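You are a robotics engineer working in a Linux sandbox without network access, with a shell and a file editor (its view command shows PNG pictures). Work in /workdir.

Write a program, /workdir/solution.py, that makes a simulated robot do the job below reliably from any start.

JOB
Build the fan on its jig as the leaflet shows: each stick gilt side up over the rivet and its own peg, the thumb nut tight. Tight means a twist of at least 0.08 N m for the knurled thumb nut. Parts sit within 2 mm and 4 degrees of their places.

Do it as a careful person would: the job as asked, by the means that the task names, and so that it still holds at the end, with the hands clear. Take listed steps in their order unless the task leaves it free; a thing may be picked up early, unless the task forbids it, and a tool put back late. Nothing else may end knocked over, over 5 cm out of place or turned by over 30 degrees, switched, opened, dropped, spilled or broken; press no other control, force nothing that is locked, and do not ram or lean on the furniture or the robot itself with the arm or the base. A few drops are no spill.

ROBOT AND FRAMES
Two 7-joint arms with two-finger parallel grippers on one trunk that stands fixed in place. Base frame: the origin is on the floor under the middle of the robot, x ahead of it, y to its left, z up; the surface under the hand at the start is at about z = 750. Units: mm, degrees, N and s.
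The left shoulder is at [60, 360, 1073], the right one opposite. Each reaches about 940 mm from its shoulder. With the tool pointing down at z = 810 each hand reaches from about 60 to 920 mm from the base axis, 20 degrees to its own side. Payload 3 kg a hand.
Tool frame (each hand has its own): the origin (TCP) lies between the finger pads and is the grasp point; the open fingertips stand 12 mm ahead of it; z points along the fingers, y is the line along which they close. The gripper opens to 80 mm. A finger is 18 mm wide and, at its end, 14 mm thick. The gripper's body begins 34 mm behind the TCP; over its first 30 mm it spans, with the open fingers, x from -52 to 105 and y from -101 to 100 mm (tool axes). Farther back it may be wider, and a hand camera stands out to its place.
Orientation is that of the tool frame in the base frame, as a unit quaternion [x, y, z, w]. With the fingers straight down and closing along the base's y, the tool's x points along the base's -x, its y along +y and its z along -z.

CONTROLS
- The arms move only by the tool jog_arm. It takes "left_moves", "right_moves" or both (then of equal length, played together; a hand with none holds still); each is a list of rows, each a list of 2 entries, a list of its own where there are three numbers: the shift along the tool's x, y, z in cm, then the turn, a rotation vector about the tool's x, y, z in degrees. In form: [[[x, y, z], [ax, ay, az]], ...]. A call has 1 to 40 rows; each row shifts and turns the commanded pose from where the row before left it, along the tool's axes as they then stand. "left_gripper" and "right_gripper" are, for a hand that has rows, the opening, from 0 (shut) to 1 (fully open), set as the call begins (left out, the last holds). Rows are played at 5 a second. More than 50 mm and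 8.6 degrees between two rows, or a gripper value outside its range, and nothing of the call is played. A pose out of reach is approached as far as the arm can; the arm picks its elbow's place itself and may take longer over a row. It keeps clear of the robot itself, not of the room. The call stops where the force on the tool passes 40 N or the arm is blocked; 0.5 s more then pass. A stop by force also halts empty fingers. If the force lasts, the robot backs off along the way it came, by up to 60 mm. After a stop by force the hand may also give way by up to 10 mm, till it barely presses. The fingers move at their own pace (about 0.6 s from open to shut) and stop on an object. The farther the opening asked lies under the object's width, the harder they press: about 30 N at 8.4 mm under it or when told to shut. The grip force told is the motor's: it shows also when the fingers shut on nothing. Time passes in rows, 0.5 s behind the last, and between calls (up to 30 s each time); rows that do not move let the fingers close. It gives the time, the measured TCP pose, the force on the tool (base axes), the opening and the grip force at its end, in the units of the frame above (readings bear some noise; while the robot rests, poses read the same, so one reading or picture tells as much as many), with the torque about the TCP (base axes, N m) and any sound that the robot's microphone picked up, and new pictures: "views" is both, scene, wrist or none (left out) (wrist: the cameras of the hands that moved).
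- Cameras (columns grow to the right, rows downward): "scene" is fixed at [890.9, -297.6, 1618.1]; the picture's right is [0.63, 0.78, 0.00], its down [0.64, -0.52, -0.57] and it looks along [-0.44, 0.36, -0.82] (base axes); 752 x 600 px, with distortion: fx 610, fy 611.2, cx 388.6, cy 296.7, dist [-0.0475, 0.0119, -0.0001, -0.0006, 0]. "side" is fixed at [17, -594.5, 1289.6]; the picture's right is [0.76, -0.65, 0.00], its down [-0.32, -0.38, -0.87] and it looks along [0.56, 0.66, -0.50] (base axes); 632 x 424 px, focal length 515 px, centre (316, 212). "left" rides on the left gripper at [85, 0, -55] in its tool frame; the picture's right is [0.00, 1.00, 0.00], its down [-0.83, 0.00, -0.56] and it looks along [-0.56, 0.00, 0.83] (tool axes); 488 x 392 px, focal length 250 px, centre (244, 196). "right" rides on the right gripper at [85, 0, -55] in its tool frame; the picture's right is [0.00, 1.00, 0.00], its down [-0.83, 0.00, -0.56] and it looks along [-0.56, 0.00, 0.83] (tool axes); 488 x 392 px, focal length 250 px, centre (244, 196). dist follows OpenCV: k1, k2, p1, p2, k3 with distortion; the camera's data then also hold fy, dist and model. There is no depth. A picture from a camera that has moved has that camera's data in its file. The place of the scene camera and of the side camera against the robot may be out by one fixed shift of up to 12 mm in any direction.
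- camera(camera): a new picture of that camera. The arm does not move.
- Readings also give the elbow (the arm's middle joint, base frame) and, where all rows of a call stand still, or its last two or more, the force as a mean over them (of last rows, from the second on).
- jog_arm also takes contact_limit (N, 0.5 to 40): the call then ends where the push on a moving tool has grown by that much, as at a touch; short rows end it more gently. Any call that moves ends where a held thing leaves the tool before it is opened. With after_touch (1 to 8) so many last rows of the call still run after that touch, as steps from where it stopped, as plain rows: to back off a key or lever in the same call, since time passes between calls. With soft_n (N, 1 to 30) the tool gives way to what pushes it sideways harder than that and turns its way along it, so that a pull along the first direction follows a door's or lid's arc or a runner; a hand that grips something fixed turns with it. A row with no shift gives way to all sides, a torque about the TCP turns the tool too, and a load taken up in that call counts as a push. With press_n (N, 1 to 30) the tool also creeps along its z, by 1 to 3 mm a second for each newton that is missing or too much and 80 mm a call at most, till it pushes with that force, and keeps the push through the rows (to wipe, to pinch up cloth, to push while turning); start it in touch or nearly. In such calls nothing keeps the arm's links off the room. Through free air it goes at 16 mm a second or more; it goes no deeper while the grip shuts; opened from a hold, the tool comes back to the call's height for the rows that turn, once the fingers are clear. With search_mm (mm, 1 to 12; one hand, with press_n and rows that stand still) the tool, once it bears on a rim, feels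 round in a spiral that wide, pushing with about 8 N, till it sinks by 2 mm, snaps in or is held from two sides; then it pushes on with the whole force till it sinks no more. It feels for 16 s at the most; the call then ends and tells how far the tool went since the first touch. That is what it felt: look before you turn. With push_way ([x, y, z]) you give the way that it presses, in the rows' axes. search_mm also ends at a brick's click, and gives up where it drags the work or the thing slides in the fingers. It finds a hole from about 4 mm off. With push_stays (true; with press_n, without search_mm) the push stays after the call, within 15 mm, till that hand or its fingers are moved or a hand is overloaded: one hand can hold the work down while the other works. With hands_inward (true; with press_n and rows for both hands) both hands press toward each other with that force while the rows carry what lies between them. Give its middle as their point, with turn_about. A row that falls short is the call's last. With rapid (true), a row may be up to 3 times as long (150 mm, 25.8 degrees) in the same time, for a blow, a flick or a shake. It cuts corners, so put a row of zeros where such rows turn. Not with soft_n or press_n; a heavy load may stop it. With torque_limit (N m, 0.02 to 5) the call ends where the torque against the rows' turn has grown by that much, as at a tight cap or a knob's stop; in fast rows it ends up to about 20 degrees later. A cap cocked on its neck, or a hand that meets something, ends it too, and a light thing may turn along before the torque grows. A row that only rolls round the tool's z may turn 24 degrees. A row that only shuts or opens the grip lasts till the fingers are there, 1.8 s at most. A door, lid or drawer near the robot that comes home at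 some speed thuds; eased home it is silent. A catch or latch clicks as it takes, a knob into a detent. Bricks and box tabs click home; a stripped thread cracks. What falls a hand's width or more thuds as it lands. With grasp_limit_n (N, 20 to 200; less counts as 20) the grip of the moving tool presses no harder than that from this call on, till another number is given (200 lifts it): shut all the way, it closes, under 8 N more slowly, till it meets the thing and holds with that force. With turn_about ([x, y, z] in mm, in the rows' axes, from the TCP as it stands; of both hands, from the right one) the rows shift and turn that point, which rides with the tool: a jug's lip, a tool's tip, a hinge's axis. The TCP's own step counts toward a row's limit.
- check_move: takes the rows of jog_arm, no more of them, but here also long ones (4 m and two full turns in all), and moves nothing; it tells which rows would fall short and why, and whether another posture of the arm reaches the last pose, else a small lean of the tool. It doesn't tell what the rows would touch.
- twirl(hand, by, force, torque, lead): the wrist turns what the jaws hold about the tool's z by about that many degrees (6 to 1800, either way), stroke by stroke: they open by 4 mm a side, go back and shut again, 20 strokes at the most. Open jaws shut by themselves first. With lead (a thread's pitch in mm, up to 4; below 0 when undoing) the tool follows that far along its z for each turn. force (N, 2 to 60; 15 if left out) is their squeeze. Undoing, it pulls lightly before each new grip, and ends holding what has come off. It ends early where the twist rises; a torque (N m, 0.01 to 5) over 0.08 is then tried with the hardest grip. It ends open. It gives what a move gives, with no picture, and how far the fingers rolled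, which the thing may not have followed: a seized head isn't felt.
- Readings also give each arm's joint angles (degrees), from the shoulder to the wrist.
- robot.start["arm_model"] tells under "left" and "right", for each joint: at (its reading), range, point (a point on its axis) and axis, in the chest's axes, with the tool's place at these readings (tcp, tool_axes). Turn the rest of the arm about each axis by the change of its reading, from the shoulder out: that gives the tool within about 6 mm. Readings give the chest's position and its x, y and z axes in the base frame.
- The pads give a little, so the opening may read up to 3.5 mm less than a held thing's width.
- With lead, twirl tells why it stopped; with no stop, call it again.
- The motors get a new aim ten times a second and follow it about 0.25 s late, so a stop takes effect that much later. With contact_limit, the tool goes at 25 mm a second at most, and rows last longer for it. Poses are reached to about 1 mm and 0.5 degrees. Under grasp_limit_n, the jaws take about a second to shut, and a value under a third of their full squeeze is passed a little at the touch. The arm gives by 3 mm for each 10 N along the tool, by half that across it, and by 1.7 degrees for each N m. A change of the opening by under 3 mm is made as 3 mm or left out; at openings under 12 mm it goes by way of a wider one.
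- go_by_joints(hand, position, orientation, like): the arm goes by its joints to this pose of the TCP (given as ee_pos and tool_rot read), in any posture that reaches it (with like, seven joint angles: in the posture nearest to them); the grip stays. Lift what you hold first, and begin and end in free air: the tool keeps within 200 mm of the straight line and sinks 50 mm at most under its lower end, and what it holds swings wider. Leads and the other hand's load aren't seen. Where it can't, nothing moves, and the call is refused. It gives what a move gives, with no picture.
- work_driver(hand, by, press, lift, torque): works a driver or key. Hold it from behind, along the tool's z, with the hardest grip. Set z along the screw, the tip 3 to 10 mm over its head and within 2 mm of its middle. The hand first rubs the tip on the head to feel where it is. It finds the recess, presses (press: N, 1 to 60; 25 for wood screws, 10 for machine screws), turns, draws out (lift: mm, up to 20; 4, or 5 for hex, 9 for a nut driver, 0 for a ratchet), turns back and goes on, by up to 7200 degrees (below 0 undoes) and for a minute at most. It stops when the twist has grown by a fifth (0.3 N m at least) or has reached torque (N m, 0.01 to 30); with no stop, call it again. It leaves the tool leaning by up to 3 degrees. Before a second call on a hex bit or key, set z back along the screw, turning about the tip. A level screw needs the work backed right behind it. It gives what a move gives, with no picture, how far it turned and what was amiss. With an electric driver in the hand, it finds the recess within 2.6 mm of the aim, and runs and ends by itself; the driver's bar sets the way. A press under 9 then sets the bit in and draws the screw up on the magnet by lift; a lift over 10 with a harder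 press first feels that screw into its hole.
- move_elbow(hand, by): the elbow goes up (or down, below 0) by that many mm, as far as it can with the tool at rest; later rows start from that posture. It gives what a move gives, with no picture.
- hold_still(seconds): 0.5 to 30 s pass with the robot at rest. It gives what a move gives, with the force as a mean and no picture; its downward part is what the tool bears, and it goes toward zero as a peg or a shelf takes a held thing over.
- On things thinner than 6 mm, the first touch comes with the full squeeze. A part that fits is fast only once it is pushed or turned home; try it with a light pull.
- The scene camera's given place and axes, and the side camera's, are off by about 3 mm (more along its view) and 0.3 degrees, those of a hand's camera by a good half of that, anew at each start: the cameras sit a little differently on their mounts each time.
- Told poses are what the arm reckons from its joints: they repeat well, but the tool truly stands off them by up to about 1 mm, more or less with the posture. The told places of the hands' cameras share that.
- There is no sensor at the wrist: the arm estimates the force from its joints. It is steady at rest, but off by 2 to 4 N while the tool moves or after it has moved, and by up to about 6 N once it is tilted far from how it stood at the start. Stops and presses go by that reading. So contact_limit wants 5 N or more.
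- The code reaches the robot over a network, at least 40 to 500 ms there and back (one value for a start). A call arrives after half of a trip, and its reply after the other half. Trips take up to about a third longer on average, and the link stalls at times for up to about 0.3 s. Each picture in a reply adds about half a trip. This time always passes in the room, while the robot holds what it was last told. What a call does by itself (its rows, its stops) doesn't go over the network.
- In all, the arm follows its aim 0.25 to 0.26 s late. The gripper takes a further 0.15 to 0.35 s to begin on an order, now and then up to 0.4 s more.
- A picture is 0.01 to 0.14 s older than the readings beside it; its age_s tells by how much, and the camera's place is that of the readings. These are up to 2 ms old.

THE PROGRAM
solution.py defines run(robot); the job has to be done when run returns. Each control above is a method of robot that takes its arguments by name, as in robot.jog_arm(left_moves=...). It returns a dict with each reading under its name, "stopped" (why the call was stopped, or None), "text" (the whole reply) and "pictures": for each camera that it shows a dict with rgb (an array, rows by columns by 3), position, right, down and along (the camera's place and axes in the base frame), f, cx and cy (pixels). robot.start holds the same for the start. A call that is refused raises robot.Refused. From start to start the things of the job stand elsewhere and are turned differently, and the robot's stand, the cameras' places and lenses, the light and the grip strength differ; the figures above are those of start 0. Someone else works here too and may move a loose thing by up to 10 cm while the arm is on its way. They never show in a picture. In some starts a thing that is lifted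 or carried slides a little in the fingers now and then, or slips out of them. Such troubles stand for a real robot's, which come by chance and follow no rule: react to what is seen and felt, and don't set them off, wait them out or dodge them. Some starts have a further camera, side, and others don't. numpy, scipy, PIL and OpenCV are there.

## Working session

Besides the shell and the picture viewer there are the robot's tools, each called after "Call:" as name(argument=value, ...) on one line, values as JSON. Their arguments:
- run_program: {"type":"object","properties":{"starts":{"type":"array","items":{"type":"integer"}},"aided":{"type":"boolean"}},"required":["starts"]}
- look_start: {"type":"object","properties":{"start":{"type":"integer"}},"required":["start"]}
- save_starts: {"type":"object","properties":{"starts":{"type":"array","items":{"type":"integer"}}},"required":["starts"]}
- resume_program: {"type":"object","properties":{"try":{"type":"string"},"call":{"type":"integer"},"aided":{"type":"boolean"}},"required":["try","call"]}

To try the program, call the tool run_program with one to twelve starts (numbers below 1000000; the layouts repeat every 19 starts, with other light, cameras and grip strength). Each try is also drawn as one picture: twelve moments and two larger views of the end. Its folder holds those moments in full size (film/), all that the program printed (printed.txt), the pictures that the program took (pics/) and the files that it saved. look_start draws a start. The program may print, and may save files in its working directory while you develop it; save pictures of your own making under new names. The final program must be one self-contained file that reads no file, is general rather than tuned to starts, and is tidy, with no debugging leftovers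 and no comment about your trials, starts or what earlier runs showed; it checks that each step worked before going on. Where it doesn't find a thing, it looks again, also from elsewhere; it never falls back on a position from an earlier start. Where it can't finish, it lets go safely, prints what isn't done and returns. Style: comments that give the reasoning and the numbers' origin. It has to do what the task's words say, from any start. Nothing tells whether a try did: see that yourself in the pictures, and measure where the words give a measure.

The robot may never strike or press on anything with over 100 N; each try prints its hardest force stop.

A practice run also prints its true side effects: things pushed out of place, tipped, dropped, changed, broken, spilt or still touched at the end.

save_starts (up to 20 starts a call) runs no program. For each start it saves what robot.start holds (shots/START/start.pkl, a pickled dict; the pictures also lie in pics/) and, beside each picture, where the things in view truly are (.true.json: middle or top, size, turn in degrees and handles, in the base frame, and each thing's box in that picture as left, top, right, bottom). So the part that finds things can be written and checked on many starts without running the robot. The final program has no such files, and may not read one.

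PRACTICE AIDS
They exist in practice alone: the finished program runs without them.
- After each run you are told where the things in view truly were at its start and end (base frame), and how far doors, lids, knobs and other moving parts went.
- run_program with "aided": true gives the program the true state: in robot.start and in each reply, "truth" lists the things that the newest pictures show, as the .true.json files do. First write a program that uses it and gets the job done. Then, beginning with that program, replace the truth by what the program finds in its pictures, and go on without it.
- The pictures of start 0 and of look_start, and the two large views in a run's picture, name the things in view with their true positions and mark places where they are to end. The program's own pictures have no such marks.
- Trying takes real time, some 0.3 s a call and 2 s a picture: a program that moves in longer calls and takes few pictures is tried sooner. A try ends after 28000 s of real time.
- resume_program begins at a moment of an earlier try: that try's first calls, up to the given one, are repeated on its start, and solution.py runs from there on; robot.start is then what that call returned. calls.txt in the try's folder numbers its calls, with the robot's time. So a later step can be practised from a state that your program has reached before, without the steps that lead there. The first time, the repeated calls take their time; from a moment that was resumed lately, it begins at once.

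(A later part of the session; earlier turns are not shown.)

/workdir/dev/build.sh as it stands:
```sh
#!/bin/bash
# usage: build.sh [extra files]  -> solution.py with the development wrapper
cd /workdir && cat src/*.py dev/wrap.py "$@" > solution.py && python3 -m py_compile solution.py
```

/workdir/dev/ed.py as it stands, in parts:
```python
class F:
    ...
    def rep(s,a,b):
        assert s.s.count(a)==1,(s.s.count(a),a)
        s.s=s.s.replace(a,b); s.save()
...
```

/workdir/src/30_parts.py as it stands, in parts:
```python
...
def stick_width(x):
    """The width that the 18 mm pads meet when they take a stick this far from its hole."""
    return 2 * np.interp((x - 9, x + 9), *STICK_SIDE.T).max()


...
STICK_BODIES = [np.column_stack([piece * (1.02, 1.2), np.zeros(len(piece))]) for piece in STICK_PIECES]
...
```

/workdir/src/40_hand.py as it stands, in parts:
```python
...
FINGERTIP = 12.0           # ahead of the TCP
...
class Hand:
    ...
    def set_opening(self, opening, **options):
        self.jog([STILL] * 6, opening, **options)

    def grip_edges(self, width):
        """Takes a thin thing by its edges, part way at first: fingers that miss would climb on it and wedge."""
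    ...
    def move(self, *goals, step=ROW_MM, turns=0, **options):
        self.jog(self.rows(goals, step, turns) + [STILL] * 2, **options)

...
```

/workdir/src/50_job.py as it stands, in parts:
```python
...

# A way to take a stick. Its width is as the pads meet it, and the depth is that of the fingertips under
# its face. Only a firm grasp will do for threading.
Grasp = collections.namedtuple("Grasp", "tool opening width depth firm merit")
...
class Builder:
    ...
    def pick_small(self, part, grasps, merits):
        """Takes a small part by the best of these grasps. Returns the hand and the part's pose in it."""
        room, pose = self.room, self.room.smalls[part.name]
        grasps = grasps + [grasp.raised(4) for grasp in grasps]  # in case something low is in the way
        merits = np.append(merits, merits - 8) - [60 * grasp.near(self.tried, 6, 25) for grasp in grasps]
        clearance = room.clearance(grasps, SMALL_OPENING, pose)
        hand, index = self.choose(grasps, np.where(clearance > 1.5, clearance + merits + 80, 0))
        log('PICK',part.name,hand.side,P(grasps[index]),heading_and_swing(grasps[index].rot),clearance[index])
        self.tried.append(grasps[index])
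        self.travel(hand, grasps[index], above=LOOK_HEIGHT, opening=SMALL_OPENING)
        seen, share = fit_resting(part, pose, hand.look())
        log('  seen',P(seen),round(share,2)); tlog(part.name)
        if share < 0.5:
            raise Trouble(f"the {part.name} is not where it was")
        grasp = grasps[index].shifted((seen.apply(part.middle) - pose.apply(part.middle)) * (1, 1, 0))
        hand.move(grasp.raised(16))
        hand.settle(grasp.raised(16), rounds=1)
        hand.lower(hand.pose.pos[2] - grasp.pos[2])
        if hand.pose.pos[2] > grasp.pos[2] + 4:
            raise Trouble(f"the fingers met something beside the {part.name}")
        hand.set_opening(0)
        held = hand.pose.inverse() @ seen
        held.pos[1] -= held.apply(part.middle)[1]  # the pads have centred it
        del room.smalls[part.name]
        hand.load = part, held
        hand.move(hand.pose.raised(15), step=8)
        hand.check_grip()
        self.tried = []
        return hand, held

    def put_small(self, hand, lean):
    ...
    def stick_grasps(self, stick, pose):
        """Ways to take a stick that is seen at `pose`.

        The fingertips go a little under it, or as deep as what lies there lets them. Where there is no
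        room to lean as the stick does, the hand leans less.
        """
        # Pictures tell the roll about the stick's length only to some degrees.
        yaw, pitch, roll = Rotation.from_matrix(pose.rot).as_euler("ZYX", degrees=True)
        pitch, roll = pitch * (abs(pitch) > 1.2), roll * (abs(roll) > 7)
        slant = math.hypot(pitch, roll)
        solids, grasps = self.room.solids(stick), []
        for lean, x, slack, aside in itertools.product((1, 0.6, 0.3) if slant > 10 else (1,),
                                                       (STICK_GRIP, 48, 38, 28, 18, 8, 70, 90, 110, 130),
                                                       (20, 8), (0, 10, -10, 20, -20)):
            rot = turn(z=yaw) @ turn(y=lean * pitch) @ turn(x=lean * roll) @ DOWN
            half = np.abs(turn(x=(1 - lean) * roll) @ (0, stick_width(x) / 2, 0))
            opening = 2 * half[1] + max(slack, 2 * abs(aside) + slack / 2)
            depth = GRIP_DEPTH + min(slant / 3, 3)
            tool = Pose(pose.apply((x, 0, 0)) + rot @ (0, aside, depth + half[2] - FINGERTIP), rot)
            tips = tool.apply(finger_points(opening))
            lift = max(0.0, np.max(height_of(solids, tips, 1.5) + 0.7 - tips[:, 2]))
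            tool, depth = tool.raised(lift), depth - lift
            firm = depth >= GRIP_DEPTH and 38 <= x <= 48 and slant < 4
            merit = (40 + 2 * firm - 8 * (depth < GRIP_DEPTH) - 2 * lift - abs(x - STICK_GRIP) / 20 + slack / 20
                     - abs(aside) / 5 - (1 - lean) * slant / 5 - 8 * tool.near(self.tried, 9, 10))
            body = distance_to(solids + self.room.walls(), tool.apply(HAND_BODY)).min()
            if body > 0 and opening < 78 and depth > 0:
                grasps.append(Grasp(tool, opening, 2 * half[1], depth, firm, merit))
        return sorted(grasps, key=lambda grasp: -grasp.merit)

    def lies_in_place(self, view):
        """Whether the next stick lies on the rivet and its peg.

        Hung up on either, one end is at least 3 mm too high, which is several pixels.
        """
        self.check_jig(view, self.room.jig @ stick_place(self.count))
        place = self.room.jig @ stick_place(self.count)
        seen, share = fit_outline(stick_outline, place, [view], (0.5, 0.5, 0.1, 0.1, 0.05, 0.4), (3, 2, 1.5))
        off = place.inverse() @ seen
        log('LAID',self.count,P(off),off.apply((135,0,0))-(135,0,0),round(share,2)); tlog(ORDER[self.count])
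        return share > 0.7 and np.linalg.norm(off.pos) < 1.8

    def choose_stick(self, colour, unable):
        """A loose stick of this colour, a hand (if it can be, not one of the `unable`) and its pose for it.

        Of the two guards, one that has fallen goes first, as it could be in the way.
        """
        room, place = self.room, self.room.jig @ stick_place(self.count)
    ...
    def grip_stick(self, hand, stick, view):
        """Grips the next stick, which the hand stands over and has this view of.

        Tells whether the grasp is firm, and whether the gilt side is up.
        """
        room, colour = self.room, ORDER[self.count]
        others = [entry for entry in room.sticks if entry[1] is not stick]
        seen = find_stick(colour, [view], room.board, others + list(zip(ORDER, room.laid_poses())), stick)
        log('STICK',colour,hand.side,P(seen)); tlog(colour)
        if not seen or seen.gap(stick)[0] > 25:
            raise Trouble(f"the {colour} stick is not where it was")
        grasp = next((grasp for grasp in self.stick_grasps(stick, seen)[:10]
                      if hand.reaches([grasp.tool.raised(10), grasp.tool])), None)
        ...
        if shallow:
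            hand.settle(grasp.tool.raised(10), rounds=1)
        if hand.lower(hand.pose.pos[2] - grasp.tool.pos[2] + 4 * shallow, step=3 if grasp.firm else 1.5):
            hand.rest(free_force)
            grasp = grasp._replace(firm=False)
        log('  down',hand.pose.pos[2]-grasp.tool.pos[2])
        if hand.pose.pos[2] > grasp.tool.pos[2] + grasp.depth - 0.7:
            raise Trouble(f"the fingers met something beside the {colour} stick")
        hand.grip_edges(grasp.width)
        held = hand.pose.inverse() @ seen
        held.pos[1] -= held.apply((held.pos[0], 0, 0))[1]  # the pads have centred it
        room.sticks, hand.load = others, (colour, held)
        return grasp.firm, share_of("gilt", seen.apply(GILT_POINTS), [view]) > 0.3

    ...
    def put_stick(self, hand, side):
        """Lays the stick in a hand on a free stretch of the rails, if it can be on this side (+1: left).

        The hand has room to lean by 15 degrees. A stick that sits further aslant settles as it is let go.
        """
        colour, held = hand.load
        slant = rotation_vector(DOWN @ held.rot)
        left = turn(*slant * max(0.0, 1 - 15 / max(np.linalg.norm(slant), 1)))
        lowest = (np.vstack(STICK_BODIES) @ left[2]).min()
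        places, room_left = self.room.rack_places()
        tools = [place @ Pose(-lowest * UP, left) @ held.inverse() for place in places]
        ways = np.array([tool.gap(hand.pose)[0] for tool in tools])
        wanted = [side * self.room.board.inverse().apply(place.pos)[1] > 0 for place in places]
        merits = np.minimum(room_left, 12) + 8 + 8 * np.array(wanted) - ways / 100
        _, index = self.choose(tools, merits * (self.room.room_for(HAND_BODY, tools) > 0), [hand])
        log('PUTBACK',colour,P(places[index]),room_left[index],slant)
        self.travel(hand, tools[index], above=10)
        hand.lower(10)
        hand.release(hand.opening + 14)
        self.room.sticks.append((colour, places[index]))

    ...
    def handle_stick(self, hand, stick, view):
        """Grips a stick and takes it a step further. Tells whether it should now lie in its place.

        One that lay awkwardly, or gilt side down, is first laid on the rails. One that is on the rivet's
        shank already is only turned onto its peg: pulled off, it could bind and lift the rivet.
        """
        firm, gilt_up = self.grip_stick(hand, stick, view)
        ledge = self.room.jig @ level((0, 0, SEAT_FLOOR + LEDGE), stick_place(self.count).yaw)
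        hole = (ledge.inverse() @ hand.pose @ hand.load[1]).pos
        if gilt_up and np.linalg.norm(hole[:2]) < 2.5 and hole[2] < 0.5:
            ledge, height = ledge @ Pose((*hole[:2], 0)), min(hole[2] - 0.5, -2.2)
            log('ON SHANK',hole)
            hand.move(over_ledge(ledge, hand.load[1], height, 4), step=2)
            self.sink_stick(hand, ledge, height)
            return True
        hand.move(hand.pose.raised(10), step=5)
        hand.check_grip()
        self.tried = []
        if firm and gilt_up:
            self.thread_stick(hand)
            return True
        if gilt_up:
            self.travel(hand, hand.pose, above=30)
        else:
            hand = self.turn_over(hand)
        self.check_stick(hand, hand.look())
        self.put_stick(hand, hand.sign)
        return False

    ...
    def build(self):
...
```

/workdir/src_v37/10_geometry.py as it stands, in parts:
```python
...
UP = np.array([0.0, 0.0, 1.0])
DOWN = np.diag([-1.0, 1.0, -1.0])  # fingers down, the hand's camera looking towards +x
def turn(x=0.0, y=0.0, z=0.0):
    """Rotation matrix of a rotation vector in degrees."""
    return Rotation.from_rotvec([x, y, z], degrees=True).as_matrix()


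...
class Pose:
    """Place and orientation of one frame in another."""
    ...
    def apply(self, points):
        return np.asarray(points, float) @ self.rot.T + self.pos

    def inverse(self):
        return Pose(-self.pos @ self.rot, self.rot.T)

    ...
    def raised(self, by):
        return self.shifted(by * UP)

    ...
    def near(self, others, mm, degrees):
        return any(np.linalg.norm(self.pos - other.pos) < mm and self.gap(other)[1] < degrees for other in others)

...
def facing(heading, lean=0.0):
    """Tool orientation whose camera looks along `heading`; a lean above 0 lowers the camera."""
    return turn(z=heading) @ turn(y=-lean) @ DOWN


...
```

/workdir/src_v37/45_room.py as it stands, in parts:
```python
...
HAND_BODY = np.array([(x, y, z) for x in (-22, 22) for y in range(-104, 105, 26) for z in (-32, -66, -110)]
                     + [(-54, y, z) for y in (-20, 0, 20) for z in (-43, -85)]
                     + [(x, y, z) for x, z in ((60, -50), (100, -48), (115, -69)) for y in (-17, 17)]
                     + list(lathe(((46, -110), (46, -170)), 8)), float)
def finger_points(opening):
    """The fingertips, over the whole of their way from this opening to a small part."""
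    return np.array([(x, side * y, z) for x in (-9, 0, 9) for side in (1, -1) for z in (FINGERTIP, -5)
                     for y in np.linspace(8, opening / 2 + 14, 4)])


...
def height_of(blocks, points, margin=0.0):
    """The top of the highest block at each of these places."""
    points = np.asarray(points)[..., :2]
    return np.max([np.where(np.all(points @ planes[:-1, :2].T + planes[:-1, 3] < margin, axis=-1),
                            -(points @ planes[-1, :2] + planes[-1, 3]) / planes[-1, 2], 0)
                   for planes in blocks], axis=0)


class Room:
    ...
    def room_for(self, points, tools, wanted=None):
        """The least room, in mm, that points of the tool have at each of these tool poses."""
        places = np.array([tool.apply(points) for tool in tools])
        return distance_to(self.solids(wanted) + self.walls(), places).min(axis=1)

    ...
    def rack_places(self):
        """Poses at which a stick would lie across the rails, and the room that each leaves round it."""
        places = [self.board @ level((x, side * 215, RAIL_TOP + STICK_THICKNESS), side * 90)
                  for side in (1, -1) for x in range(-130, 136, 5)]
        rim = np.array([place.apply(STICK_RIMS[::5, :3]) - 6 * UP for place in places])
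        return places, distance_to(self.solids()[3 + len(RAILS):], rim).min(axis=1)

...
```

```bash
cd /workdir; cat src/35_search.py; cat dev/xdrop.py dev/ed.py dev/lg.sh
```

```text
# ----------------------------------------------------------------------------------------------
# Finding things whose place is not known
# ----------------------------------------------------------------------------------------------

def edge_field(views, z, cell):
    """A map of the edges at height z, each cell from the view that is most nearly above it.

    A cell holds a complex number: its size says how clear the edge is (0 to 1), and its angle is
    twice the edge's, so that it doesn't matter which side is the brighter. Also gives the map's corner.
    """
    places = np.array([view.camera.pos for view in views])
    reach = 1.1 * (places[:, 2:] - z)
    low, high = (places[:, :2] - reach).min(axis=0), (places[:, :2] + reach).max(axis=0)
    x, y = np.meshgrid(np.arange(low[0], high[0], cell), np.arange(low[1], high[1], cell), indexing="ij")
    points = np.dstack([x, y, np.full_like(x, z)])
    field, nearest = np.zeros(x.shape, np.complex64), np.full(x.shape, np.inf)
    for view in views:
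        pixels = view.project(points)
        blur = 0.5 * cell * view.focal / (view.camera.pos[2] - z)
        light = np.log(sample(cv2.GaussianBlur(view.rgb, (0, 0), blur), pixels) + 15)
        slope = cv2.Sobel(light, -1, 0, 1) / 8 + 1j * cv2.Sobel(light, -1, 1, 0) / 8
        edge = np.sum(slope ** 2, axis=2)
        shown = cv2.erode(view.shows(pixels).astype(np.uint8), np.ones((5, 5))) > 0
        distance = np.where(shown, np.hypot(x - view.camera.pos[0], y - view.camera.pos[1]), np.inf)
        better = distance < nearest
        # Grain and the wood's figure change the light by under 4 % a cell.
        field[better] = (edge / (np.abs(edge) + 0.06 ** 2))[better]
        nearest[better] = distance[better]
    return field, low


def find_flat(views, edges, z, cell, count, yaws=(-180.0, 180.0)):
    """The level poses at which a flat shape best matches the edges at height z, best first."""
    field, corner = edge_field(views, z, cell)
    middle = edges[:, :2].mean(axis=0)
    points, directions = edges[:, :2] - middle, np.arctan2(edges[:, 7], edges[:, 6])
    radius = np.linalg.norm(points, axis=1).max()
    pad, (rows, columns), bins = math.ceil(radius / cell), field.shape, 16
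    padded = np.pad(field, pad)
    agreement = [(padded * np.exp(-2j * math.pi * k / bins)).real.astype(np.float32) for k in range(bins)]
    best, best_yaw = np.zeros(field.shape, np.float32), np.zeros(field.shape, np.float32)
    for yaw in np.arange(*yaws, math.degrees(2 * cell / radius)):
        steps = pad + np.rint(points @ turn(z=yaw)[:2, :2].T / cell).astype(int)
        kinds = np.rint((directions + math.radians(yaw)) * bins / math.pi).astype(int) % bins
        score = np.zeros_like(best)
        for (i, j), kind in zip(steps, kinds):
            score += agreement[kind][i:i + rows, j:j + columns]
        best_yaw[score > best] = yaw
        np.maximum(best, score, out=best)
    poses = []
    for _ in range(count):
        i, j = np.unravel_index(np.argmax(best), best.shape)
        place = (*(corner + cell * np.array([i, j])), z - np.median(edges[:, 2]))
        poses.append(level(place, best_yaw[i, j]) @ Pose((*-middle, 0)))
        cv2.circle(best, (int(j), int(i)), round(14 / cell), 0, -1)
    return poses


def showing(views, pose, outline, share=0.5):
    """The views that have at least this share of a thing's outline in them."""
    points = pose.apply(outline(1000 * UP)[:, :3])
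    return [view for view in views if view.shows(view.project(points)).mean() >= share]


def find_board(views):
    """The board's long side faces the robot, give or take."""
    guess = find_flat(views, board_outline(1e5 * UP), TABLE_Z + BOARD_THICKNESS, 4.0, 1, (-30, 30))[0]
    board, share = fit_outline(board_outline, guess, views, (6, 6, 0.2, 0.02, 0.02, 2), (8, 5, 3, 2))
    return board if share > 0.45 else None


def find_jig(views, board, sticks=()):
    """The jig on the board, with these sticks (poses in its frame) on it."""
    def outline(eye):
        return jig_outline(eye, sticks)

    plate = uncovered(np.vstack([polygon_edge(PLATE, PLATE_TOP, 12),
                                 polygon_edge(square(SEAT_OUTER - 1), PLATE_TOP, 7)]), 1e5 * UP, sticks)
    fits = [fit_outline(outline, guess, showing(views, guess, outline, 0.3), (4, 4, 1, 0.05, 0.05, 2))
            for guess in find_flat(views, plate, board.pos[2] + PLATE_TOP, 3.0, 3)]
    jig, share = max(fits, key=lambda fit: fit[1])
    return jig if share > 0.55 else None


def coloured(view, name):
    """Mask of the pixels that have this one of the TINTS. Gloss changes their strength more than their hue."""
    tint = np.log(view.tint[..., 0] + 1j * view.tint[..., 1] + 1e-6)
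    misses = {other: np.hypot(tint.real - np.log(np.hypot(*value)),
                              2 * wrap(tint.imag - math.atan2(value[1], value[0]), 2 * math.pi))
              for other, value in TINTS.items()}
    return (misses[name] <= np.minimum(np.min(list(misses.values()), axis=0), 0.65)) & (view.free > 0)


def share_of(name, points, views):
    """The share of these points, as far as they are in view, that has one of the TINTS."""
    hits = [sample(coloured(view, name).astype(np.uint8), pixels, cv2.INTER_NEAREST)[view.shows(pixels)]
            for view in views for pixels in [view.project(points)]]
    return np.mean(np.concatenate([*hits, [0]]))


def on_table(board, points):
    """Which points lie over the board or the strip of table around it."""
    return np.all(np.abs(board.inverse().apply(points)[..., :2]) < BOARD_HALF + (55, 40), axis=-1)


def match_shape(points, views, maps, board):
    """The poses, best first, at which a flat shape covers most of its colour and least else in all views.

    `maps` hold +1 for that colour, -1 for others and 0 for what can't be told. The search starts from
    random poses on the colour's pixels; the better half is kept and varied, ever more finely.
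    """
    def rotations(states):
        return Rotation.from_euler("ZYX", states[:, 3:], degrees=True).as_matrix()

    def merits(states):
        rots, total = rotations(states), -np.abs(states[:, 4:]).sum(axis=1) / 2000
        places = states[:, None, :3] + (points - middle) @ rots.transpose(0, 2, 1)
        for view, image in zip(views, maps):
            sight = view.camera.pos - states[:, :3]
            depth = np.maximum(-sight @ view.camera.rot[:, 2], 50)
            size = np.abs(np.sum(rots[:, :, 2] * sight, axis=1)) * 330 ** 2 / depth ** 3  # 1 in a survey
            total += size * sample(image, view.project(places)).mean(axis=1)
        possible = on_table(board, states[:, :3]) & (np.abs(states[:, 2] - board.pos[2] - 25) < 40)
        return np.where(possible, total, -np.inf)

    middle, chance = points.mean(axis=0), np.random.default_rng(0)
    seeds = [view.on_plane(pixel, board.pos[2] + chance.uniform(0, 45))
             for view, image in zip(views, maps) for pixel in np.argwhere(image > 0.8)[::8, ::-1]]
    seeds = [seed for seed in seeds if on_table(board, seed)]
    if not seeds:
        return []
    states = np.column_stack([chance.choice(seeds, 6000), chance.normal(0, (1000, 12, 30), (6000, 3))])
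    for count, scale in zip((160, 80, 40, 20, 10, 6, 4, 3), 0.7 ** np.arange(8)):
        states = states[np.argsort(-merits(states))[:count]]
        varied = states + scale * chance.normal(0, (6, 6, 6, 12, 8, 20), (2400 // count, count, 6))
        varied[0] = states
        states = varied[merits(varied.reshape(-1, 6)).reshape(-1, count).argmax(axis=0), np.arange(count)]
    states = states[np.argsort(-merits(states))]
    states[:, 5] = wrap(states[:, 5], 180)  # the shape is the same on both faces
    return [Pose(state[:3], rot) @ Pose(-middle) for state, rot in zip(states, rotations(states))]


def find_stick(colour, views, board, others, expected=None):
    """The pose of a stick of this colour, however it lies, or None.

    `others` are the colours and poses of sticks that are known, and that may lie on it.
    """
    pieces = [(tint, pose.apply(body)) for name, pose in others
              for tint, body in zip((name if name in WOODS else "orange", name), STICK_BODIES)]
    alike, cover = [body for tint, body in pieces if tint == colour], [body for _, body in pieces]
    maps = [cv2.blur(np.where(coloured(view, colour), 1.0 - covered(view, alike), covered(view, cover) - 1.0)
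                     * view.free, (3, 3)) for view in views]
    points = STICK_POINTS[(STICK_POINTS[:, 0] > NECK) | (colour in WOODS)]
    guesses = match_shape(points, views, maps, board)
    seen = guesses and showing(views, guesses[0], stick_outline, 0.4)
    if not seen:
        return None
    # A stick mostly lies level, on the rails, which is more than one picture can tell.
    middle, rails = points.mean(axis=0), board.pos[2] + RAIL_TOP + STICK_THICKNESS
    if expected:
        guesses, flat = [expected, *guesses], level(expected.apply(middle), expected.yaw)
    else:
        flat = level(seen[0].on_plane(seen[0].project(guesses[0].apply(middle)), rails), guesses[0].yaw)
    stick, share = fit_outline(stick_outline, flat @ Pose(-middle), seen, (4, 4, 2, 1, 0.3, 2))
    bonus = 0.03
    for guess in [stick, *guesses] if share < 0.97 else []:
        free = fit_outline(stick_outline, guess, seen, (4, 4, 6, 15, 5, 3))
        if free[1] > share + bonus:
            (stick, share), bonus = free, 0.0
    filled = share_of(colour, stick.apply(points), seen)
    log('  stick',colour,P(guesses[0]),'->',P(stick),round(share,2),round(filled,2),len(seen))
    return stick if share > 0.55 and filled > 0.35 else None


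def find_sticks(views, board, laid):
    """Colour and pose of each loose stick that is to be seen; `laid` are those on the jig."""
    sticks = list(zip(ORDER, laid))
    for colour in sorted(ORDER[len(laid):], key=WOODS.__contains__):  # the vivid ones first
        stick = find_stick(colour, views, board, sticks)
        if stick:
            sticks.append((colour, stick))
    return sticks[len(laid):]


def covered(view, bodies):
    """Mask of what these convex bodies (arrays of corners) cover in a picture."""
    mask = np.zeros_like(view.free)
    for body in bodies:
        pixels = np.rint(8 * np.clip(view.project(body), -1e4, 1e4)).astype(np.int32)
        cv2.fillPoly(mask, [cv2.convexHull(pixels)], 1, shift=3)
    return mask


def centroid(mask):
    moments = cv2.moments(mask)
    return np.array([moments["m10"], moments["m01"]]) / max(moments["m00"], 1)


def brass_mask(view):
    red, blue = view.tint[..., 0], view.tint[..., 1]
    # Brass gives about 0.4 here, the kit's wood 0.1 at most.
    return (-blue - red > 0.2) & (red > -0.1) & (view.free > 0)


def brass_share(view, bodies):
    """How much of what is to be seen of these bodies has the colour of brass."""
    shape = covered(view, bodies) & view.free
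    return np.sum(shape & brass_mask(view)) / max(shape.sum(), 1)


def brass_patches(view, known):
    """Place and mask of each patch in a picture that has the colour of brass and a small part's size.

    `known` are bodies that are yellow too, and are left out.
    """
    mask = brass_mask(view) & (cv2.dilate(covered(view, known), np.ones((3, 3))) == 0)
    mask = cv2.morphologyEx(mask.astype(np.uint8), cv2.MORPH_CLOSE, np.ones((3, 3)))
    patches = []
    for contour in cv2.findContours(mask, cv2.RETR_EXTERNAL, cv2.CHAIN_APPROX_NONE)[0]:
        patch = cv2.drawContours(np.zeros_like(mask), [contour], -1, 1, -1)
        place = view.on_plane(centroid(patch), TABLE_Z + 15)
        depth = (place - view.camera.pos) @ view.camera.rot[:, 2]
        if depth > 0 and 80 < patch.sum() * (depth / view.focal) ** 2 < 900:
            patches.append((place, patch))
    return patches


def shows_bore(view, nut):
    """Whether the nut's bore is to be seen: it has under a fifth of the collar's brightness."""
    bore, collar = (np.median(sample(view.rgb[..., 0].copy(), view.project(nut.apply(arc_edge((0, 0, 0), radius, 12)[:, :3]))))
                    for radius in (1.2, 4.7))
    return angle_between(nut.pos - view.camera.pos, nut.rot[:, 2]) < 70 and bore < 0.45 * collar


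def resting_guesses(view, patch, ground):
    """Overlap with the patch, part and pose: the three best for each way that a small part can lie."""
    pixel = centroid(patch)
    floors = {round(ground(view.on_plane(pixel, TABLE_Z + height))) for height in (7, 16, 28, 40)}
    kinds = collections.defaultdict(list)
    for part, floor in itertools.product((RIVET, NUT), floors):
        for rot in part.rests:
            corners = np.vstack(part.bodies) @ rot.T
            middle = (corners.min(axis=0) + corners.max(axis=0)) / 2
            z = floor + middle[2] - corners[:, 2].min()
            pose = Pose(view.on_plane(pixel, z) - middle, rot)
            shape = covered(view, [pose.apply(body) for body in part.bodies])
            pose = pose.shifted(view.on_plane(pixel, z) - view.on_plane(centroid(shape), z))
            shape = covered(view, [pose.apply(body) for body in part.bodies]) & view.free
            quarter = round(bearing(rot[:, 2]) / 90) % 4 if 30 < pose.tilt < 150 else round(pose.tilt) + 4
            kinds[part.name, floor, quarter].append((np.sum(shape & patch) / np.sum(shape | patch), part, pose))
    return [guess for kind in kinds.values() for guess in sorted(kind, key=lambda item: -item[0])[:3]]


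def recognise(views, patch, ground):
    """Which small part a brass patch in the first view shows, and how it lies: (part, pose), or None.

    `ground(point)` is the height of what a thing lies on there. From one side the nut looks much the
    same however it lies, so a guess has to hold in the second view too, and without moving.
    """
    guesses = resting_guesses(views[0], patch, ground)
    best_overlap = max(guess[0] for guess in guesses)
    fits = []
    for overlap, part, guess in guesses:
        if overlap > best_overlap - 0.15:
            first, share = fit_resting(part, guess, views[0])
            pose, other_share = fit_resting(part, first, views[1])
            moved = np.linalg.norm(pose.apply(part.middle) - first.apply(part.middle))
            score = overlap + share + other_share - moved / 30
            if part is NUT:
                score += 0.3 if shows_bore(views[0], first) or shows_bore(views[1], pose) else -0.3 * (pose.tilt > 150)
            fits.append((score, part, pose))
    score, part, pose = max(fits, key=lambda item: item[0])
    log('  recognise',len(fits),[(round(s,2),p.name,round(q.tilt),round(bearing(q.rot[:,2])),round(q.apply(p.middle)[2])) for s,p,q in sorted(fits,key=lambda i:-i[0])[:5]])
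    return (part, pose) if score > 1.8 else None


def fit_resting(part, guess, view):
    """Fits a small part that lies on something: it is free to slide and turn, but hardly to tip."""
    upright = Pose(guess.apply(part.middle))
    inner = upright.inverse() @ guess
    pose, share = fit_outline(lambda eye: placed(part.outline(inner.inverse().apply(eye)), inner),
                              upright, [view], (3, 3, 0.4, 1, 1, 8), (5, 3, 2, 1.5))
    return pose @ inner, share

import random as _random
_travel=Builder.travel; _dropped=set(); _rng=_random.Random()
DROP_P=0.6; DROP_SMALL=True; MISPLACE=(6,)
def _travel2(self,hand,goal,above=0.0,then=(),**o):
    if hand.load and (DROP_SMALL or hand.load[0] in ORDER):
        key=(hand.load[0] if isinstance(hand.load[0],str) else hand.load[0].name,self.count)
        if key not in _dropped:
            _dropped.add(key)
            route=self.route(hand,goal.raised(above)); turns=hand.winding([*route,goal,*then])
            if turns is not None and _rng.random()<DROP_P:
                rows=hand.rows(route,turns=turns)
                k=_rng.randint(1,max(1,len(rows)-2))
                log('DROP',key,k,len(rows))
                hand.jog(rows[:k]); hand.jog(rows[k:k+4],opening=hand.opening+8); hand.jog([STILL]*4,opening=0)
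                log('DROPPED',hand.pose.pos); tlog(key[0])
                raise Trouble('dev drop')
    return _travel(self,hand,goal,above,then,**o)
Builder.travel=_travel2
_sink=Builder.sink_stick; _mis=set()
def _sink2(self,hand,ledge,height):
    if self.count in MISPLACE and self.count not in _mis:
        _mis.add(self.count); log('MISPLACE')
        ledge=ledge@level((0,0,0),_rng.choice((-1.6,1.6)))
        hand.move(over_ledge(ledge,hand.load[1],height,4),step=2)
    return _sink(self,hand,ledge,height)
Builder.sink_stick=_sink2
class F:
    def __init__(s,name):
        import glob
        s.path=glob.glob(f'/workdir/src/{name}*.py')[0]; s.s=open(s.path).read()
    def rep(s,a,b):
        assert s.s.count(a)==1,(s.s.count(a),a)
        s.s=s.s.replace(a,b); s.save()
    def between(s,a,b,new):
        i=s.s.index(a); j=s.s.index(b,i)
        s.s=s.s[:i]+new+s.s[j:]; s.save()
    def save(s): open(s.path,'w').write(s.s)
#!/bin/bash
# usage: lg.sh RUN [grep pattern]
for d in /workdir/runs/$(printf %03d $1)_*; do echo "== $d"; tail -4 $d/printed.txt; grep -v "^    [lr] t=\|^  look v" $d/log.txt | grep -E "${2:-.}" | sed 's/np.float64//g' | cut -c1-${3:-230}; done
```

```bash
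cd /workdir; ls runs | tail -5; d=runs/040_start62; grep -n "DROP\|TROUBLE\|SURVEY\|  grasp\|STICK\|LAID" $d/log.txt | cut -c1-210 | tail -50; tail -3 $d/calls.txt | cut -c1-200
```

```text
038_start62
039_start59
039_start64
040_start49
040_start62
243:  grasp [48.43 13.42  3.98] (470.23,73.41,792.67) yaw -148.68 tilt 170.67 (np.float64(37.75023870246753), np.float64(13.750238702467525), np.float64(0.5178330763402075), np.False_, np.float64(13.48345990018
253:TROUBLE the left hand's fingers did not meet the edges
282:SURVEY (467.71,50.16,759.00) yaw -0.10 tilt 0.00 (412.79,50.40,760.98) yaw -0.19 tilt 0.09 [('yellow', 773, 2), ('green', 771, 3), ('teal', 772, 1), ('blue', 772, 2), ('purple', 772, 2), ('orange', 782, 33)
297:STICK orange left (434.65,40.95,780.45) yaw 31.74 tilt 32.66
299:  grasp [48.51 22.78 -0.18] (465.20,82.53,794.93) yaw -148.26 tilt 170.20 (np.float64(57.64193335351905), np.float64(13.641933353519052), np.float64(0.3750374787045532), np.False_, np.float64(10.97534482508
307:TROUBLE the left hand's fingers did not meet the edges
336:SURVEY (467.61,49.97,759.14) yaw -0.08 tilt 0.01 (413.27,50.03,760.64) yaw 0.05 tilt 0.14 [('yellow', 772, 0), ('green', 772, 2), ('teal', 772, 2), ('blue', 773, 3), ('purple', 772, 1), ('orange', 789, 36),
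366:STICK orange left (420.64,70.04,790.72) yaw 9.04 tilt 37.41
368:  grasp [17.96 -4.84  6.92] (438.36,73.22,799.09) yaw -170.96 tilt 168.78 (np.float64(22.06010587557963), np.float64(14.060105875579632), np.float64(0.06631803201964903), np.False_, np.float64(12.5955192885
378:TROUBLE the left hand's fingers did not meet the edges
407:SURVEY (467.73,50.06,758.82) yaw -0.11 tilt 0.01 (413.43,50.61,760.54) yaw -0.06 tilt 0.10 [('yellow', 771, 0), ('green', 772, 3), ('teal', 772, 1), ('blue', 772, 2), ('purple', 772, 2), ('orange', 788, 28)
422:STICK orange left (421.02,66.72,788.76) yaw 17.66 tilt 28.46
424:  grasp [43.9   1.97  6.  ] (463.28,78.99,794.24) yaw -162.34 tilt 162.93 (np.float64(22.51340097493012), np.float64(14.513400974930123), np.float64(4.15796454662252), False, np.float64(33.040114255998944))
444:STICK orange left (508.00,266.00,772.35) yaw 89.90 tilt 0.32
446:  grasp [43.96  0.03  8.3 ] (508.08,310.00,780.46) yaw -90.10 tilt 180.00 (np.float64(34.80440677966102), np.float64(14.804406779661019), 3.7, True, 43.0) 0.8461538461538461
475:LAID 2 (0.73,0.22,0.06) yaw 0.06 tilt 0.03 [0.72 0.36 0.13] 0.94
481:STICK yellow left (344.07,-164.86,771.87) yaw -90.25 tilt 0.18
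483:  grasp [43.99  0.02  8.3 ] (343.88,-208.86,780.10) yaw 89.75 tilt 180.00 (np.float64(34.80440677966102), np.float64(14.804406779661019), 3.7, True, 43.0) 0.9230769230769231
490:DROP ('yellow', 3) 16 18
494:DROPPED [469.5  63.9 827.7]
496:TROUBLE dev drop
525:SURVEY (467.49,50.02,758.95) yaw -0.11 tilt 0.01 (413.30,50.67,760.73) yaw -0.08 tilt 0.11 [('yellow', 782, 34), ('green', 772, 3), ('teal', 772, 2), ('blue', 773, 2), ('purple', 772, 2), ('guard', 772, 2)]
540:STICK yellow left (431.82,38.42,779.54) yaw 15.83 tilt 34.25
548:STICK yellow right (431.10,37.82,779.72) yaw 16.09 tilt 33.83
556:STICK yellow left (431.34,38.42,780.61) yaw 15.70 tilt 34.17
563:STICK yellow left (431.22,38.39,780.60) yaw 15.69 tilt 34.04
570:STICK yellow left (431.74,38.35,779.36) yaw 15.83 tilt 34.16
573:TROUBLE neither hand gets the stick to its place
601:SURVEY (467.62,49.87,759.02) yaw -0.09 tilt 0.00 (413.25,50.81,761.40) yaw -0.29 tilt 0.09 [('yellow', 780, 36), ('green', 772, 3), ('teal', 772, 1), ('blue', 772, 2), ('purple', 772, 2), ('guard', 772, 1)]
612:TROUBLE no yellow stick is to be seen within reach
640:SURVEY (467.52,49.90,759.04) yaw -0.09 tilt 0.01 (413.05,50.69,760.63) yaw -0.06 tilt 0.11 [('yellow', 779, 35), ('green', 772, 2), ('teal', 772, 1), ('blue', 773, 3), ('purple', 772, 1), ('guard', 772, 3)]
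668:TROUBLE no yellow stick is to be seen within reach
696:SURVEY (467.66,49.98,758.75) yaw -0.12 tilt 0.02 (413.43,50.66,760.72) yaw -0.08 tilt 0.07 [('yellow', 783, 34), ('green', 771, 3), ('teal', 772, 1), ('blue', 772, 2), ('purple', 772, 2), ('guard', 772, 2)]
725:STICK yellow left (431.83,38.32,780.00) yaw 15.75 tilt 34.05
733:STICK yellow right (431.15,38.16,780.30) yaw 16.05 tilt 33.96
741:STICK yellow left (431.74,38.52,779.41) yaw 15.83 tilt 33.97
748:STICK yellow left (431.59,38.50,780.14) yaw 15.70 tilt 34.12
755:STICK yellow left (431.36,38.70,780.65) yaw 15.69 tilt 34.20
758:TROUBLE neither hand gets the stick to its place
786:SURVEY (467.49,50.07,758.96) yaw -0.07 tilt 0.02 (412.91,51.00,760.80) yaw -0.29 tilt 0.15 [('yellow', 780, 36), ('green', 772, 2), ('teal', 772, 2), ('blue', 771, 0), ('purple', 772, 1), ('guard', 772, 2)]
797:TROUBLE no yellow stick is to be seen within reach
825:SURVEY (467.74,49.99,758.83) yaw -0.11 tilt 0.03 (413.37,50.72,760.64) yaw -0.07 tilt 0.12 [('yellow', 780, 34), ('green', 771, 2), ('teal', 771, 2), ('blue', 772, 2), ('purple', 772, 1), ('guard', 772, 2)]
846:TROUBLE no yellow stick is to be seen within reach
874:SURVEY (467.61,49.86,758.98) yaw -0.08 tilt 0.00 (413.41,50.40,760.71) yaw -0.07 tilt 0.08 [('yellow', 781, 34), ('green', 772, 2), ('teal', 772, 0), ('blue', 772, 2), ('purple', 772, 2), ('guard', 772, 1)]
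889:STICK yellow left (431.52,38.60,780.79) yaw 15.65 tilt 34.14
897:STICK yellow right (431.06,37.79,780.22) yaw 16.02 tilt 33.94
908:STICK yellow left (431.39,38.89,780.42) yaw 15.66 tilt 34.18
915:STICK yellow left (431.34,38.75,780.37) yaw 15.65 tilt 34.09
922:STICK yellow left (431.38,38.80,780.26) yaw 15.65 tilt 34.12
925:TROUBLE neither hand gets the stick to its place
626 1082.5 s jog_arm
627 1086.5 s jog_arm
628 1087.2 s jog_arm
```

```bash
cd /workdir; d=runs/040_start62; sed -n 190,243p $d/log.txt | cut -c1-200; echo ...; sed -n 488,500p $d/log.txt | cut -c1-200; awk '$2>255 && $2<300' $d/calls.txt | tr '\n' ';'; echo; awk '$2>515 && $2<560' $d/calls.txt | tr '\n' ';'
```

```text
DROP ('orange', 2) 9 12
    l t=205.2 [469.2 106.2 827.5] h 35.7 sw [-0.07 -0.58] w 13.7 gf 20.2 f [0.1 1.5 0.7] q [ 22  16   9 141  -8  23  73] 
    l t=206.3 [463.9  76.4 825.2] h 28.5 sw [-0.14 -0.56] w 21.6 gf 0.1 f [ 1.3 -0.3  0.5] q [ 24  18  10 139  -9  24  70] 
    l t=207.9 [464.9  77.1 825.3] h 28.5 sw [-0.25 -0.53] w 0.0 gf 25.8 f [ 1.  -0.6  0. ] q [ 24  18  10 138  -9  24  70] 
DROPPED [464.9  77.1 825.3]
  TRUE orange fan stick [503.0, 83.0, 782.0] 31.0 31 [765.0, 799.0]
TROUBLE dev drop
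    l t=208.6 [464.9  77.1 825.3] h 28.5 sw [-0.25 -0.53] w 0.0 gf 25.9 f [ 1.  -0.6  0. ] q [ 24  18  10 138  -9  24  70] 
    l t=210.6 [464.9  77.1 825.3] h 28.5 sw [-0.25 -0.53] w 12.0 gf 0.1 f [ 1.1 -0.6  0. ] q [ 24  18  10 138  -9  24  70] 
    l t=214.6 [ 540.4  469.8 1050.2] h -0.2 sw [ 0.   -0.11] w 12.0 gf 0.1 f [ 0.4 -0.8  1.5] q [ -3  -8 -10 131  -2  57 -12] 
    r t=215.3 [ 536.7 -369.6 1050.9] h -0.1 sw [-0.23 -0.11] w 25.6 gf 0.1 f [-0.8  0.2 -0.1] q [ -3 -11   2 134   0  57  -1] 
    r t=217.3 [ 659.2 -250.3  997.2] h -0.2 sw [ 0.04 34.19] w 80.0 gf 0.0 f [-3.3  0.5 -0.7] q [  4  39   7  71   2 104  11] 
    r t=218.2 [ 659.2 -250.5  997.3] h -0.2 sw [ 0.04 34.19] w 80.0 gf 0.0 f [-3.3  0.4 -0.6] q [  4  39   7  71   2 104  11] 
  look v025
    r t=220.3 [ 459.7 -249.9  996.8] h -0.1 sw [-0.04 34.19] w 80.0 gf 0.1 f [-2.2  1.5 -0.5] q [  3   3   9 124   6  86  10] 
    r t=221.2 [ 459.9 -249.9  996.8] h -0.1 sw [-0.04 34.19] w 80.0 gf 0.1 f [-2.5  1.6 -0.6] q [  3   3   9 124   6  86  10] 
  look v026
    l t=223.2 [659.5 389.8 996.3] h 0.0 sw [ 0.   34.19] w 79.8 gf 0.0 f [-0.1  0.4  0.3] q [  1  37  -5  74   1 103  -4] 
    l t=224.2 [659.4 389.8 996.1] h 0.0 sw [ 0.   34.08] w 79.8 gf 0.1 f [-0.2  0.5  0.3] q [  1  37  -5  74   1 103  -4] 
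  look v027
    l t=226.8 [659.2  70.3 996.9] h 0.0 sw [-0.12 34.44] w 79.8 gf 0.1 f [ 0.   0.2 -0.3] q [ 19  55   4  44  10 113  24] 
    l t=227.8 [659.2  70.5 997. ] h 0.0 sw [-0.12 34.44] w 79.8 gf 0.0 f [ 0.   0.2 -0.3] q [ 19  55   4  44  10 113  24] 
  look v028
    l t=229.9 [459.5  69.3 996.6] h 0.0 sw [ 0.12 34.3 ] w 79.8 gf 0.1 f [ 0.3  0.9 -0.6] q [ 23  14   7 111  15  86  25] 
    l t=230.8 [459.7  69.3 996.5] h 0.0 sw [ 0.23 34.44] w 79.8 gf 0.1 f [ 0.3  1.  -0.6] q [ 23  14   7 111  15  86  25] 
  look v029
    l t=233.5 [458.5 390.5 996.9] h 0.0 sw [-0.23 34.08] w 79.8 gf 0.0 f [0.5 0.8 0.3] q [  5   1  -8 127  -2  86  -3] 
    l t=234.4 [458.6 390.3 996.9] h 0.0 sw [-0.23 34.08] w 79.8 gf 0.0 f [0.5 0.9 0.3] q [  5   1  -8 127  -2  86  -3] 
  look v030
  stick yellow (340.14,-162.56,764.02) yaw -87.47 tilt 7.51 -> (342.08,-165.57,771.53) yaw -89.73 tilt 0.15 1.0 0.98 1
  stick green (602.60,-164.96,771.79) yaw -90.11 tilt 0.97 -> (602.37,-165.04,771.70) yaw -89.91 tilt 2.40 1.0 0.98 3
  stick teal (439.55,264.85,772.28) yaw 90.82 tilt 7.25 -> (438.27,265.74,772.27) yaw 90.17 tilt 1.18 0.85 0.98 4
  stick blue (407.49,-164.70,770.86) yaw -89.73 tilt 4.38 -> (407.08,-165.43,771.78) yaw -89.72 tilt 2.83 0.98 0.99 3
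  stick purple (568.82,263.84,770.09) yaw 90.28 tilt 0.51 -> (567.95,265.38,772.03) yaw 89.93 tilt 1.49 0.9 0.98 3
  stick orange (433.40,40.15,778.25) yaw 31.89 tilt 24.47 -> (434.52,40.41,781.88) yaw 31.47 tilt 30.40 0.95 0.99 3
  stick guard (472.37,-164.72,769.80) yaw -89.82 tilt 4.84 -> (472.29,-165.27,771.75) yaw -89.90 tilt 2.31 0.96 0.99 3
SURVEY (467.69,50.11,758.88) yaw -0.09 tilt 0.01 (413.09,50.14,760.40) yaw -0.04 tilt 0.14 [('yellow', 772, 0), ('green', 772, 2), ('teal', 772, 1), ('blue', 772, 3), ('purple', 772, 1), ('orange', 78
    r t=245.4 [ 540.6 -370.2 1049. ] h 0.2 sw [0.   0.11] w 80.0 gf 0.2 f [-2.1  0.2  0.4] q [ -2 -10   1 133   0  57  -2] 
    l t=251.4 [357.5 129.4 820.3] h -89.8 sw [0.   0.32] w 32.3 gf 0.0 f [ 0.7 -0.2  0.9] q [ 26   6  11 160  -6  15 -48] 
    l t=252.4 [357.5 129.5 820.4] h -89.8 sw [0.   0.32] w 32.3 gf 0.0 f [ 0.8 -0.2  0.8] q [ 26   6  11 160  -6  15 -48] 
  look v031
    l t=256.4 [357.5 128.1 820.4] h -15.4 sw [0.11 0.02] w 32.3 gf 0.0 f [ 1.   0.3 -0.2] q [ 32   6   5 160  -2  14  24] 
    l t=257.3 [357.5 128.1 820.5] h -15.4 sw [0.11 0.02] w 32.3 gf 0.1 f [ 1.1  0.4 -0.1] q [ 32   6   5 160  -2  14  24] 
  look v032
  recognise 13 [(np.float64(2.83), 'nut', 1, -173, 767), (np.float64(2.4), 'nut', 89, -94, 769), (np.float64(2.28), 'nut', 89, 80, 769), (np.float64(2.26), 'nut', 89, 80, 769), (np.float64(2.24), 'nut
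FOUND nut (357.78,128.02,759.01) yaw -0.66 tilt 1.46
  TRUE knurled thumb nut [357.0, 128.0, 766.0] 72.0 0 [759.0, 773.0]
    l t=261.6 [475.5  65.6 840.8] h 31.6 sw [ 9.06 -0.42] w 32.3 gf 0.1 f [-0.1 -0.1  1.1] q [ 38  19  -2 129  -5  40  72] 
    l t=262.6 [475.5  65.5 840.8] h 31.6 sw [ 9.06 -0.42] w 32.3 gf 0.0 f [-0.1 -0.2  1.2] q [ 38  19  -2 129  -5  40  72] 
  look v033
  stick orange (434.52,40.41,781.88) yaw 31.47 tilt 30.40 -> (434.24,40.43,780.09) yaw 31.32 tilt 31.08 0.95 0.99 1
STICK orange left (434.24,40.43,780.09) yaw 31.32 tilt 31.08
  TRUE orange fan stick [503.0, 83.0, 782.0] 31.0 31 [765.0, 799.0]
  grasp [48.43 13.42  3.98] (470.23,73.41,792.67) yaw -148.68 tilt 170.67 (np.float64(37.75023870246753), np.float64(13.750238702467525), np.float64(0.5178330763402075), np.False_, np.float64(13.48345
...
    l t=554.0 [ 343.8 -208.8  781.2] h -90.5 sw [-0.16 -0.  ] w 13.7 gf 20.3 f [ 1.5 -0.5  0.2] q [ 44  42  20 106 -23  36 -12] 
    l t=555.4 [ 343.4 -208.4  790.4] h -90.5 sw [-0.16 -0.  ] w 13.7 gf 20.4 f [ 0.7 -0.3 -0.4] q [ 44  41  21 106 -23  37 -13] 
DROP ('yellow', 3) 16 18
    l t=559.2 [469.5  63.8 827.8] h 13.4 sw [-0.25 -0.2 ] w 13.7 gf 20.0 f [ 0.9 -0.8 -0.1] q [ 35  18   1 136  -1  25  50] 
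    l t=560.6 [469.6  63.9 827.7] h 13.4 sw [-0.27 -0.31] w 21.6 gf 0.1 f [ 1.  -0.6 -0.1] q [ 35  18   1 136  -1  25  50] 
    l t=562.2 [469.5  63.9 827.7] h 13.4 sw [-0.27 -0.31] w 0.0 gf 25.2 f [ 1.  -0.6 -0.1] q [ 35  18   1 136  -1  25  50] 
DROPPED [469.5  63.9 827.7]
  TRUE yellow fan stick [509.0, 61.0, 783.0] 16.0 35 [764.0, 802.0]
TROUBLE dev drop
    l t=563.0 [469.5  63.9 827.7] h 13.4 sw [-0.27 -0.31] w 0.0 gf 25.7 f [ 1.  -0.7 -0.1] q [ 35  18   1 136  -1  25  50] 
    l t=564.9 [469.5  63.9 827.7] h 13.4 sw [-0.27 -0.31] w 12.0 gf 0.0 f [ 0.9 -0.6 -0.2] q [ 35  18   1 136  -1  25  50] 
    l t=568.9 [ 538.5  470.6 1048.9] h 0.5 sw [-0.23  0.  ] w 12.0 gf 0.0 f [ 0.4  0.3 -0.1] q [  9  -9 -22 131  -4  57 -10] 
    r t=569.6 [ 540.1 -370.4 1050. ] h -0.1 sw [0.23 0.11] w 80.0 gf 0.0 f [-0.1  1.1  0.7] q [  0 -10  -2 133   0  57  -1] 
156 256.4 s jog_arm;157 257.3 s jog_arm;158 258.4 s check_move;159 258.4 s check_move;160 261.6 s jog_arm;161 262.6 s jog_arm;162 263.3 s check_move;163 264.5 s jog_arm;164 265.7 s jog_arm;165 268.4 s jog_arm;166 269.8 s jog_arm;167 270.9 s jog_arm;168 273.1 s jog_arm;169 276.1 s jog_arm;170 277.7 s jog_arm;171 278.4 s jog_arm;172 282.4 s jog_arm;173 283.2 s jog_arm;174 285.1 s jog_arm;175 286.1 s jog_arm;176 288.1 s jog_arm;177 289.1 s jog_arm;178 291.1 s jog_arm;179 292.0 s jog_arm;180 294.6 s jog_arm;181 295.6 s jog_arm;182 297.6 s jog_arm;183 298.6 s jog_arm;
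312 516.2 s jog_arm;313 517.6 s jog_arm;314 517.7 s check_move;315 521.0 s jog_arm;316 522.0 s jog_arm;317 523.4 s jog_arm;318 524.5 s jog_arm;319 525.7 s jog_arm;320 527.5 s jog_arm;321 527.5 s check_move;322 531.5 s jog_arm;323 532.5 s jog_arm;324 533.7 s jog_arm;325 535.7 s jog_arm;326 538.0 s jog_arm;327 539.6 s jog_arm;328 540.5 s jog_arm;329 540.8 s check_move;330 540.8 s check_move;331 546.0 s jog_arm;332 547.0 s jog_arm;333 547.4 s check_move;334 548.5 s jog_arm;335 550.1 s jog_arm;336 552.3 s jog_arm;337 554.0 s jog_arm;338 555.4 s jog_arm;339 555.5 s check_move;340 559.2 s jog_arm;
```

```bash
cd /workdir; cp -r src src_v40; cat > /tmp/e.py <<'EOF'
exec(open('/workdir/dev/ed.py').read())
f=F('50')
f.rep('''# A way to take a stick. Its width is as the pads meet it, and the depth is that of the fingertips under
# its face. Only a firm grasp will do for threading.''','''# A way to take a stick. Its width is as the pads meet it (0 by its faces), and the depth is how far the
# fingertips go past its edge. Only a firm grasp will do for threading.''')
f.rep('''                grasps.append(Grasp(tool, opening, 2 * half[1], depth, firm, merit))
        return sorted(grasps, key=lambda grasp: -grasp.merit)
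''','''                grasps.append(Grasp(tool, opening, 2 * half[1], depth, firm, merit))
        return sorted([*grasps, *self.pinches(stick, pose, roll)], key=lambda grasp: -grasp.merit)

    def pinches(self, stick, pose, roll):
        """Ways to take a stick that leans on a peg, with no room for a finger at its lower edge.

        Upright fingers that close over its upper edge roll it up and hold it by its faces.
        """
        solids = self.room.solids(stick)
        for x, slack in itertools.product(range(30, 161, 10), (16, 8)):
            _, across, up = np.abs(turn(x=roll) @ (0, stick_width(x) / 2, 0))
            opening, depth = 2 * across + slack, min(2 * up, 14)  # the pads are 17 mm long
            tool = Pose(pose.apply((x, 0, 0)) + (up - depth + FINGERTIP) * UP, facing(pose.yaw))
            tips = tool.apply(finger_points(opening))
            lift = max(0.0, np.max(height_of(solids, tips, 1.5) + 1.5 - tips[:, 2]))
            tool, depth = tool.raised(lift), depth - lift
            merit = 12 + depth + slack / 20 - 8 * tool.near(self.tried, 9, 10)
            if abs(roll) > 18 and depth > 5 and self.room.room_for(HAND_BODY, [tool], stick)[0] > 0:
                yield Grasp(tool, opening, 0.0, depth, False, merit)
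''')
f.rep('''        Tells whether the grasp is firm, and whether the gilt side is up.
''','''        Gives the grasp, and whether the gilt side is up.
''')
f.rep('''        hand.grip_edges(grasp.width)
        held = hand.pose.inverse() @ seen
        held.pos[1] -= held.apply((held.pos[0], 0, 0))[1]  # the pads have centred it
        room.sticks, hand.load = others, (colour, held)
        return grasp.firm, share_of''','''        held = hand.pose.inverse() @ seen
        if grasp.width:
            hand.grip_edges(grasp.width)
        else:
            hand.set_opening(0)
            held.rot = DOWN @ turn(x=math.copysign(90, seen.rot[2, 1]))
        held.pos[1] -= held.apply((held.pos[0], 0, 0))[1]  # the pads have centred it
        room.sticks, hand.load = others, (colour, held)
        return grasp, share_of''')
f.rep('''        firm, gilt_up = self.grip_stick(hand, stick, view)
''','''        grasp, gilt_up = self.grip_stick(hand, stick, view)
        if not grasp.width:  # on edge it can neither be felt nor seen; the next look tells
            hand.move(hand.pose.raised(16), step=2)
            self.put_stick(hand, hand.sign)
            return False
''')
f.rep("        if firm and gilt_up:\n","        if grasp.firm and gilt_up:\n")
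f.rep('''        lowest = (np.vstack(STICK_BODIES) @ left[2]).min()
        places, room_left = self.room.rack_places()
        tools = [place @ Pose(-lowest * UP, left) @ held.inverse() for place in places]
''','''        lowest = min(np.vstack(STICK_BODIES), key=lambda corner: corner @ left[2])
        places, room_left = self.room.rack_places()
        tools = [place @ Pose(lowest - left @ lowest, left) @ held.inverse() for place in places]
''')
EOF
python3 /tmp/e.py
cat > dev/xres.py <<'EOF'

# resume hook: state at the resumed moment
RES_COUNT=3; RES_STOP=4
_init=Builder.__init__
def _init2(self,robot):
    _init(self,robot); self.count=RES_COUNT
Builder.__init__=_init2
class _Stop(BaseException): pass
_lay=Builder.lay_stick
def _lay2(self):
    _lay(self)
    if self.count>=RES_STOP: raise _Stop()
Builder.lay_stick=_lay2
def run(robot):
    try: Builder(robot).build()
    except _Stop: print('stopped by dev')
EOF
dev/build.sh dev/xres.py; awk '$2>559 && $2<572' runs/040_start62/calls.txt
```

```text
340 559.2 s jog_arm
341 560.6 s jog_arm
342 562.2 s jog_arm
343 563.0 s jog_arm
344 564.9 s jog_arm
345 568.9 s jog_arm
346 569.6 s jog_arm
347 571.6 s jog_arm
```

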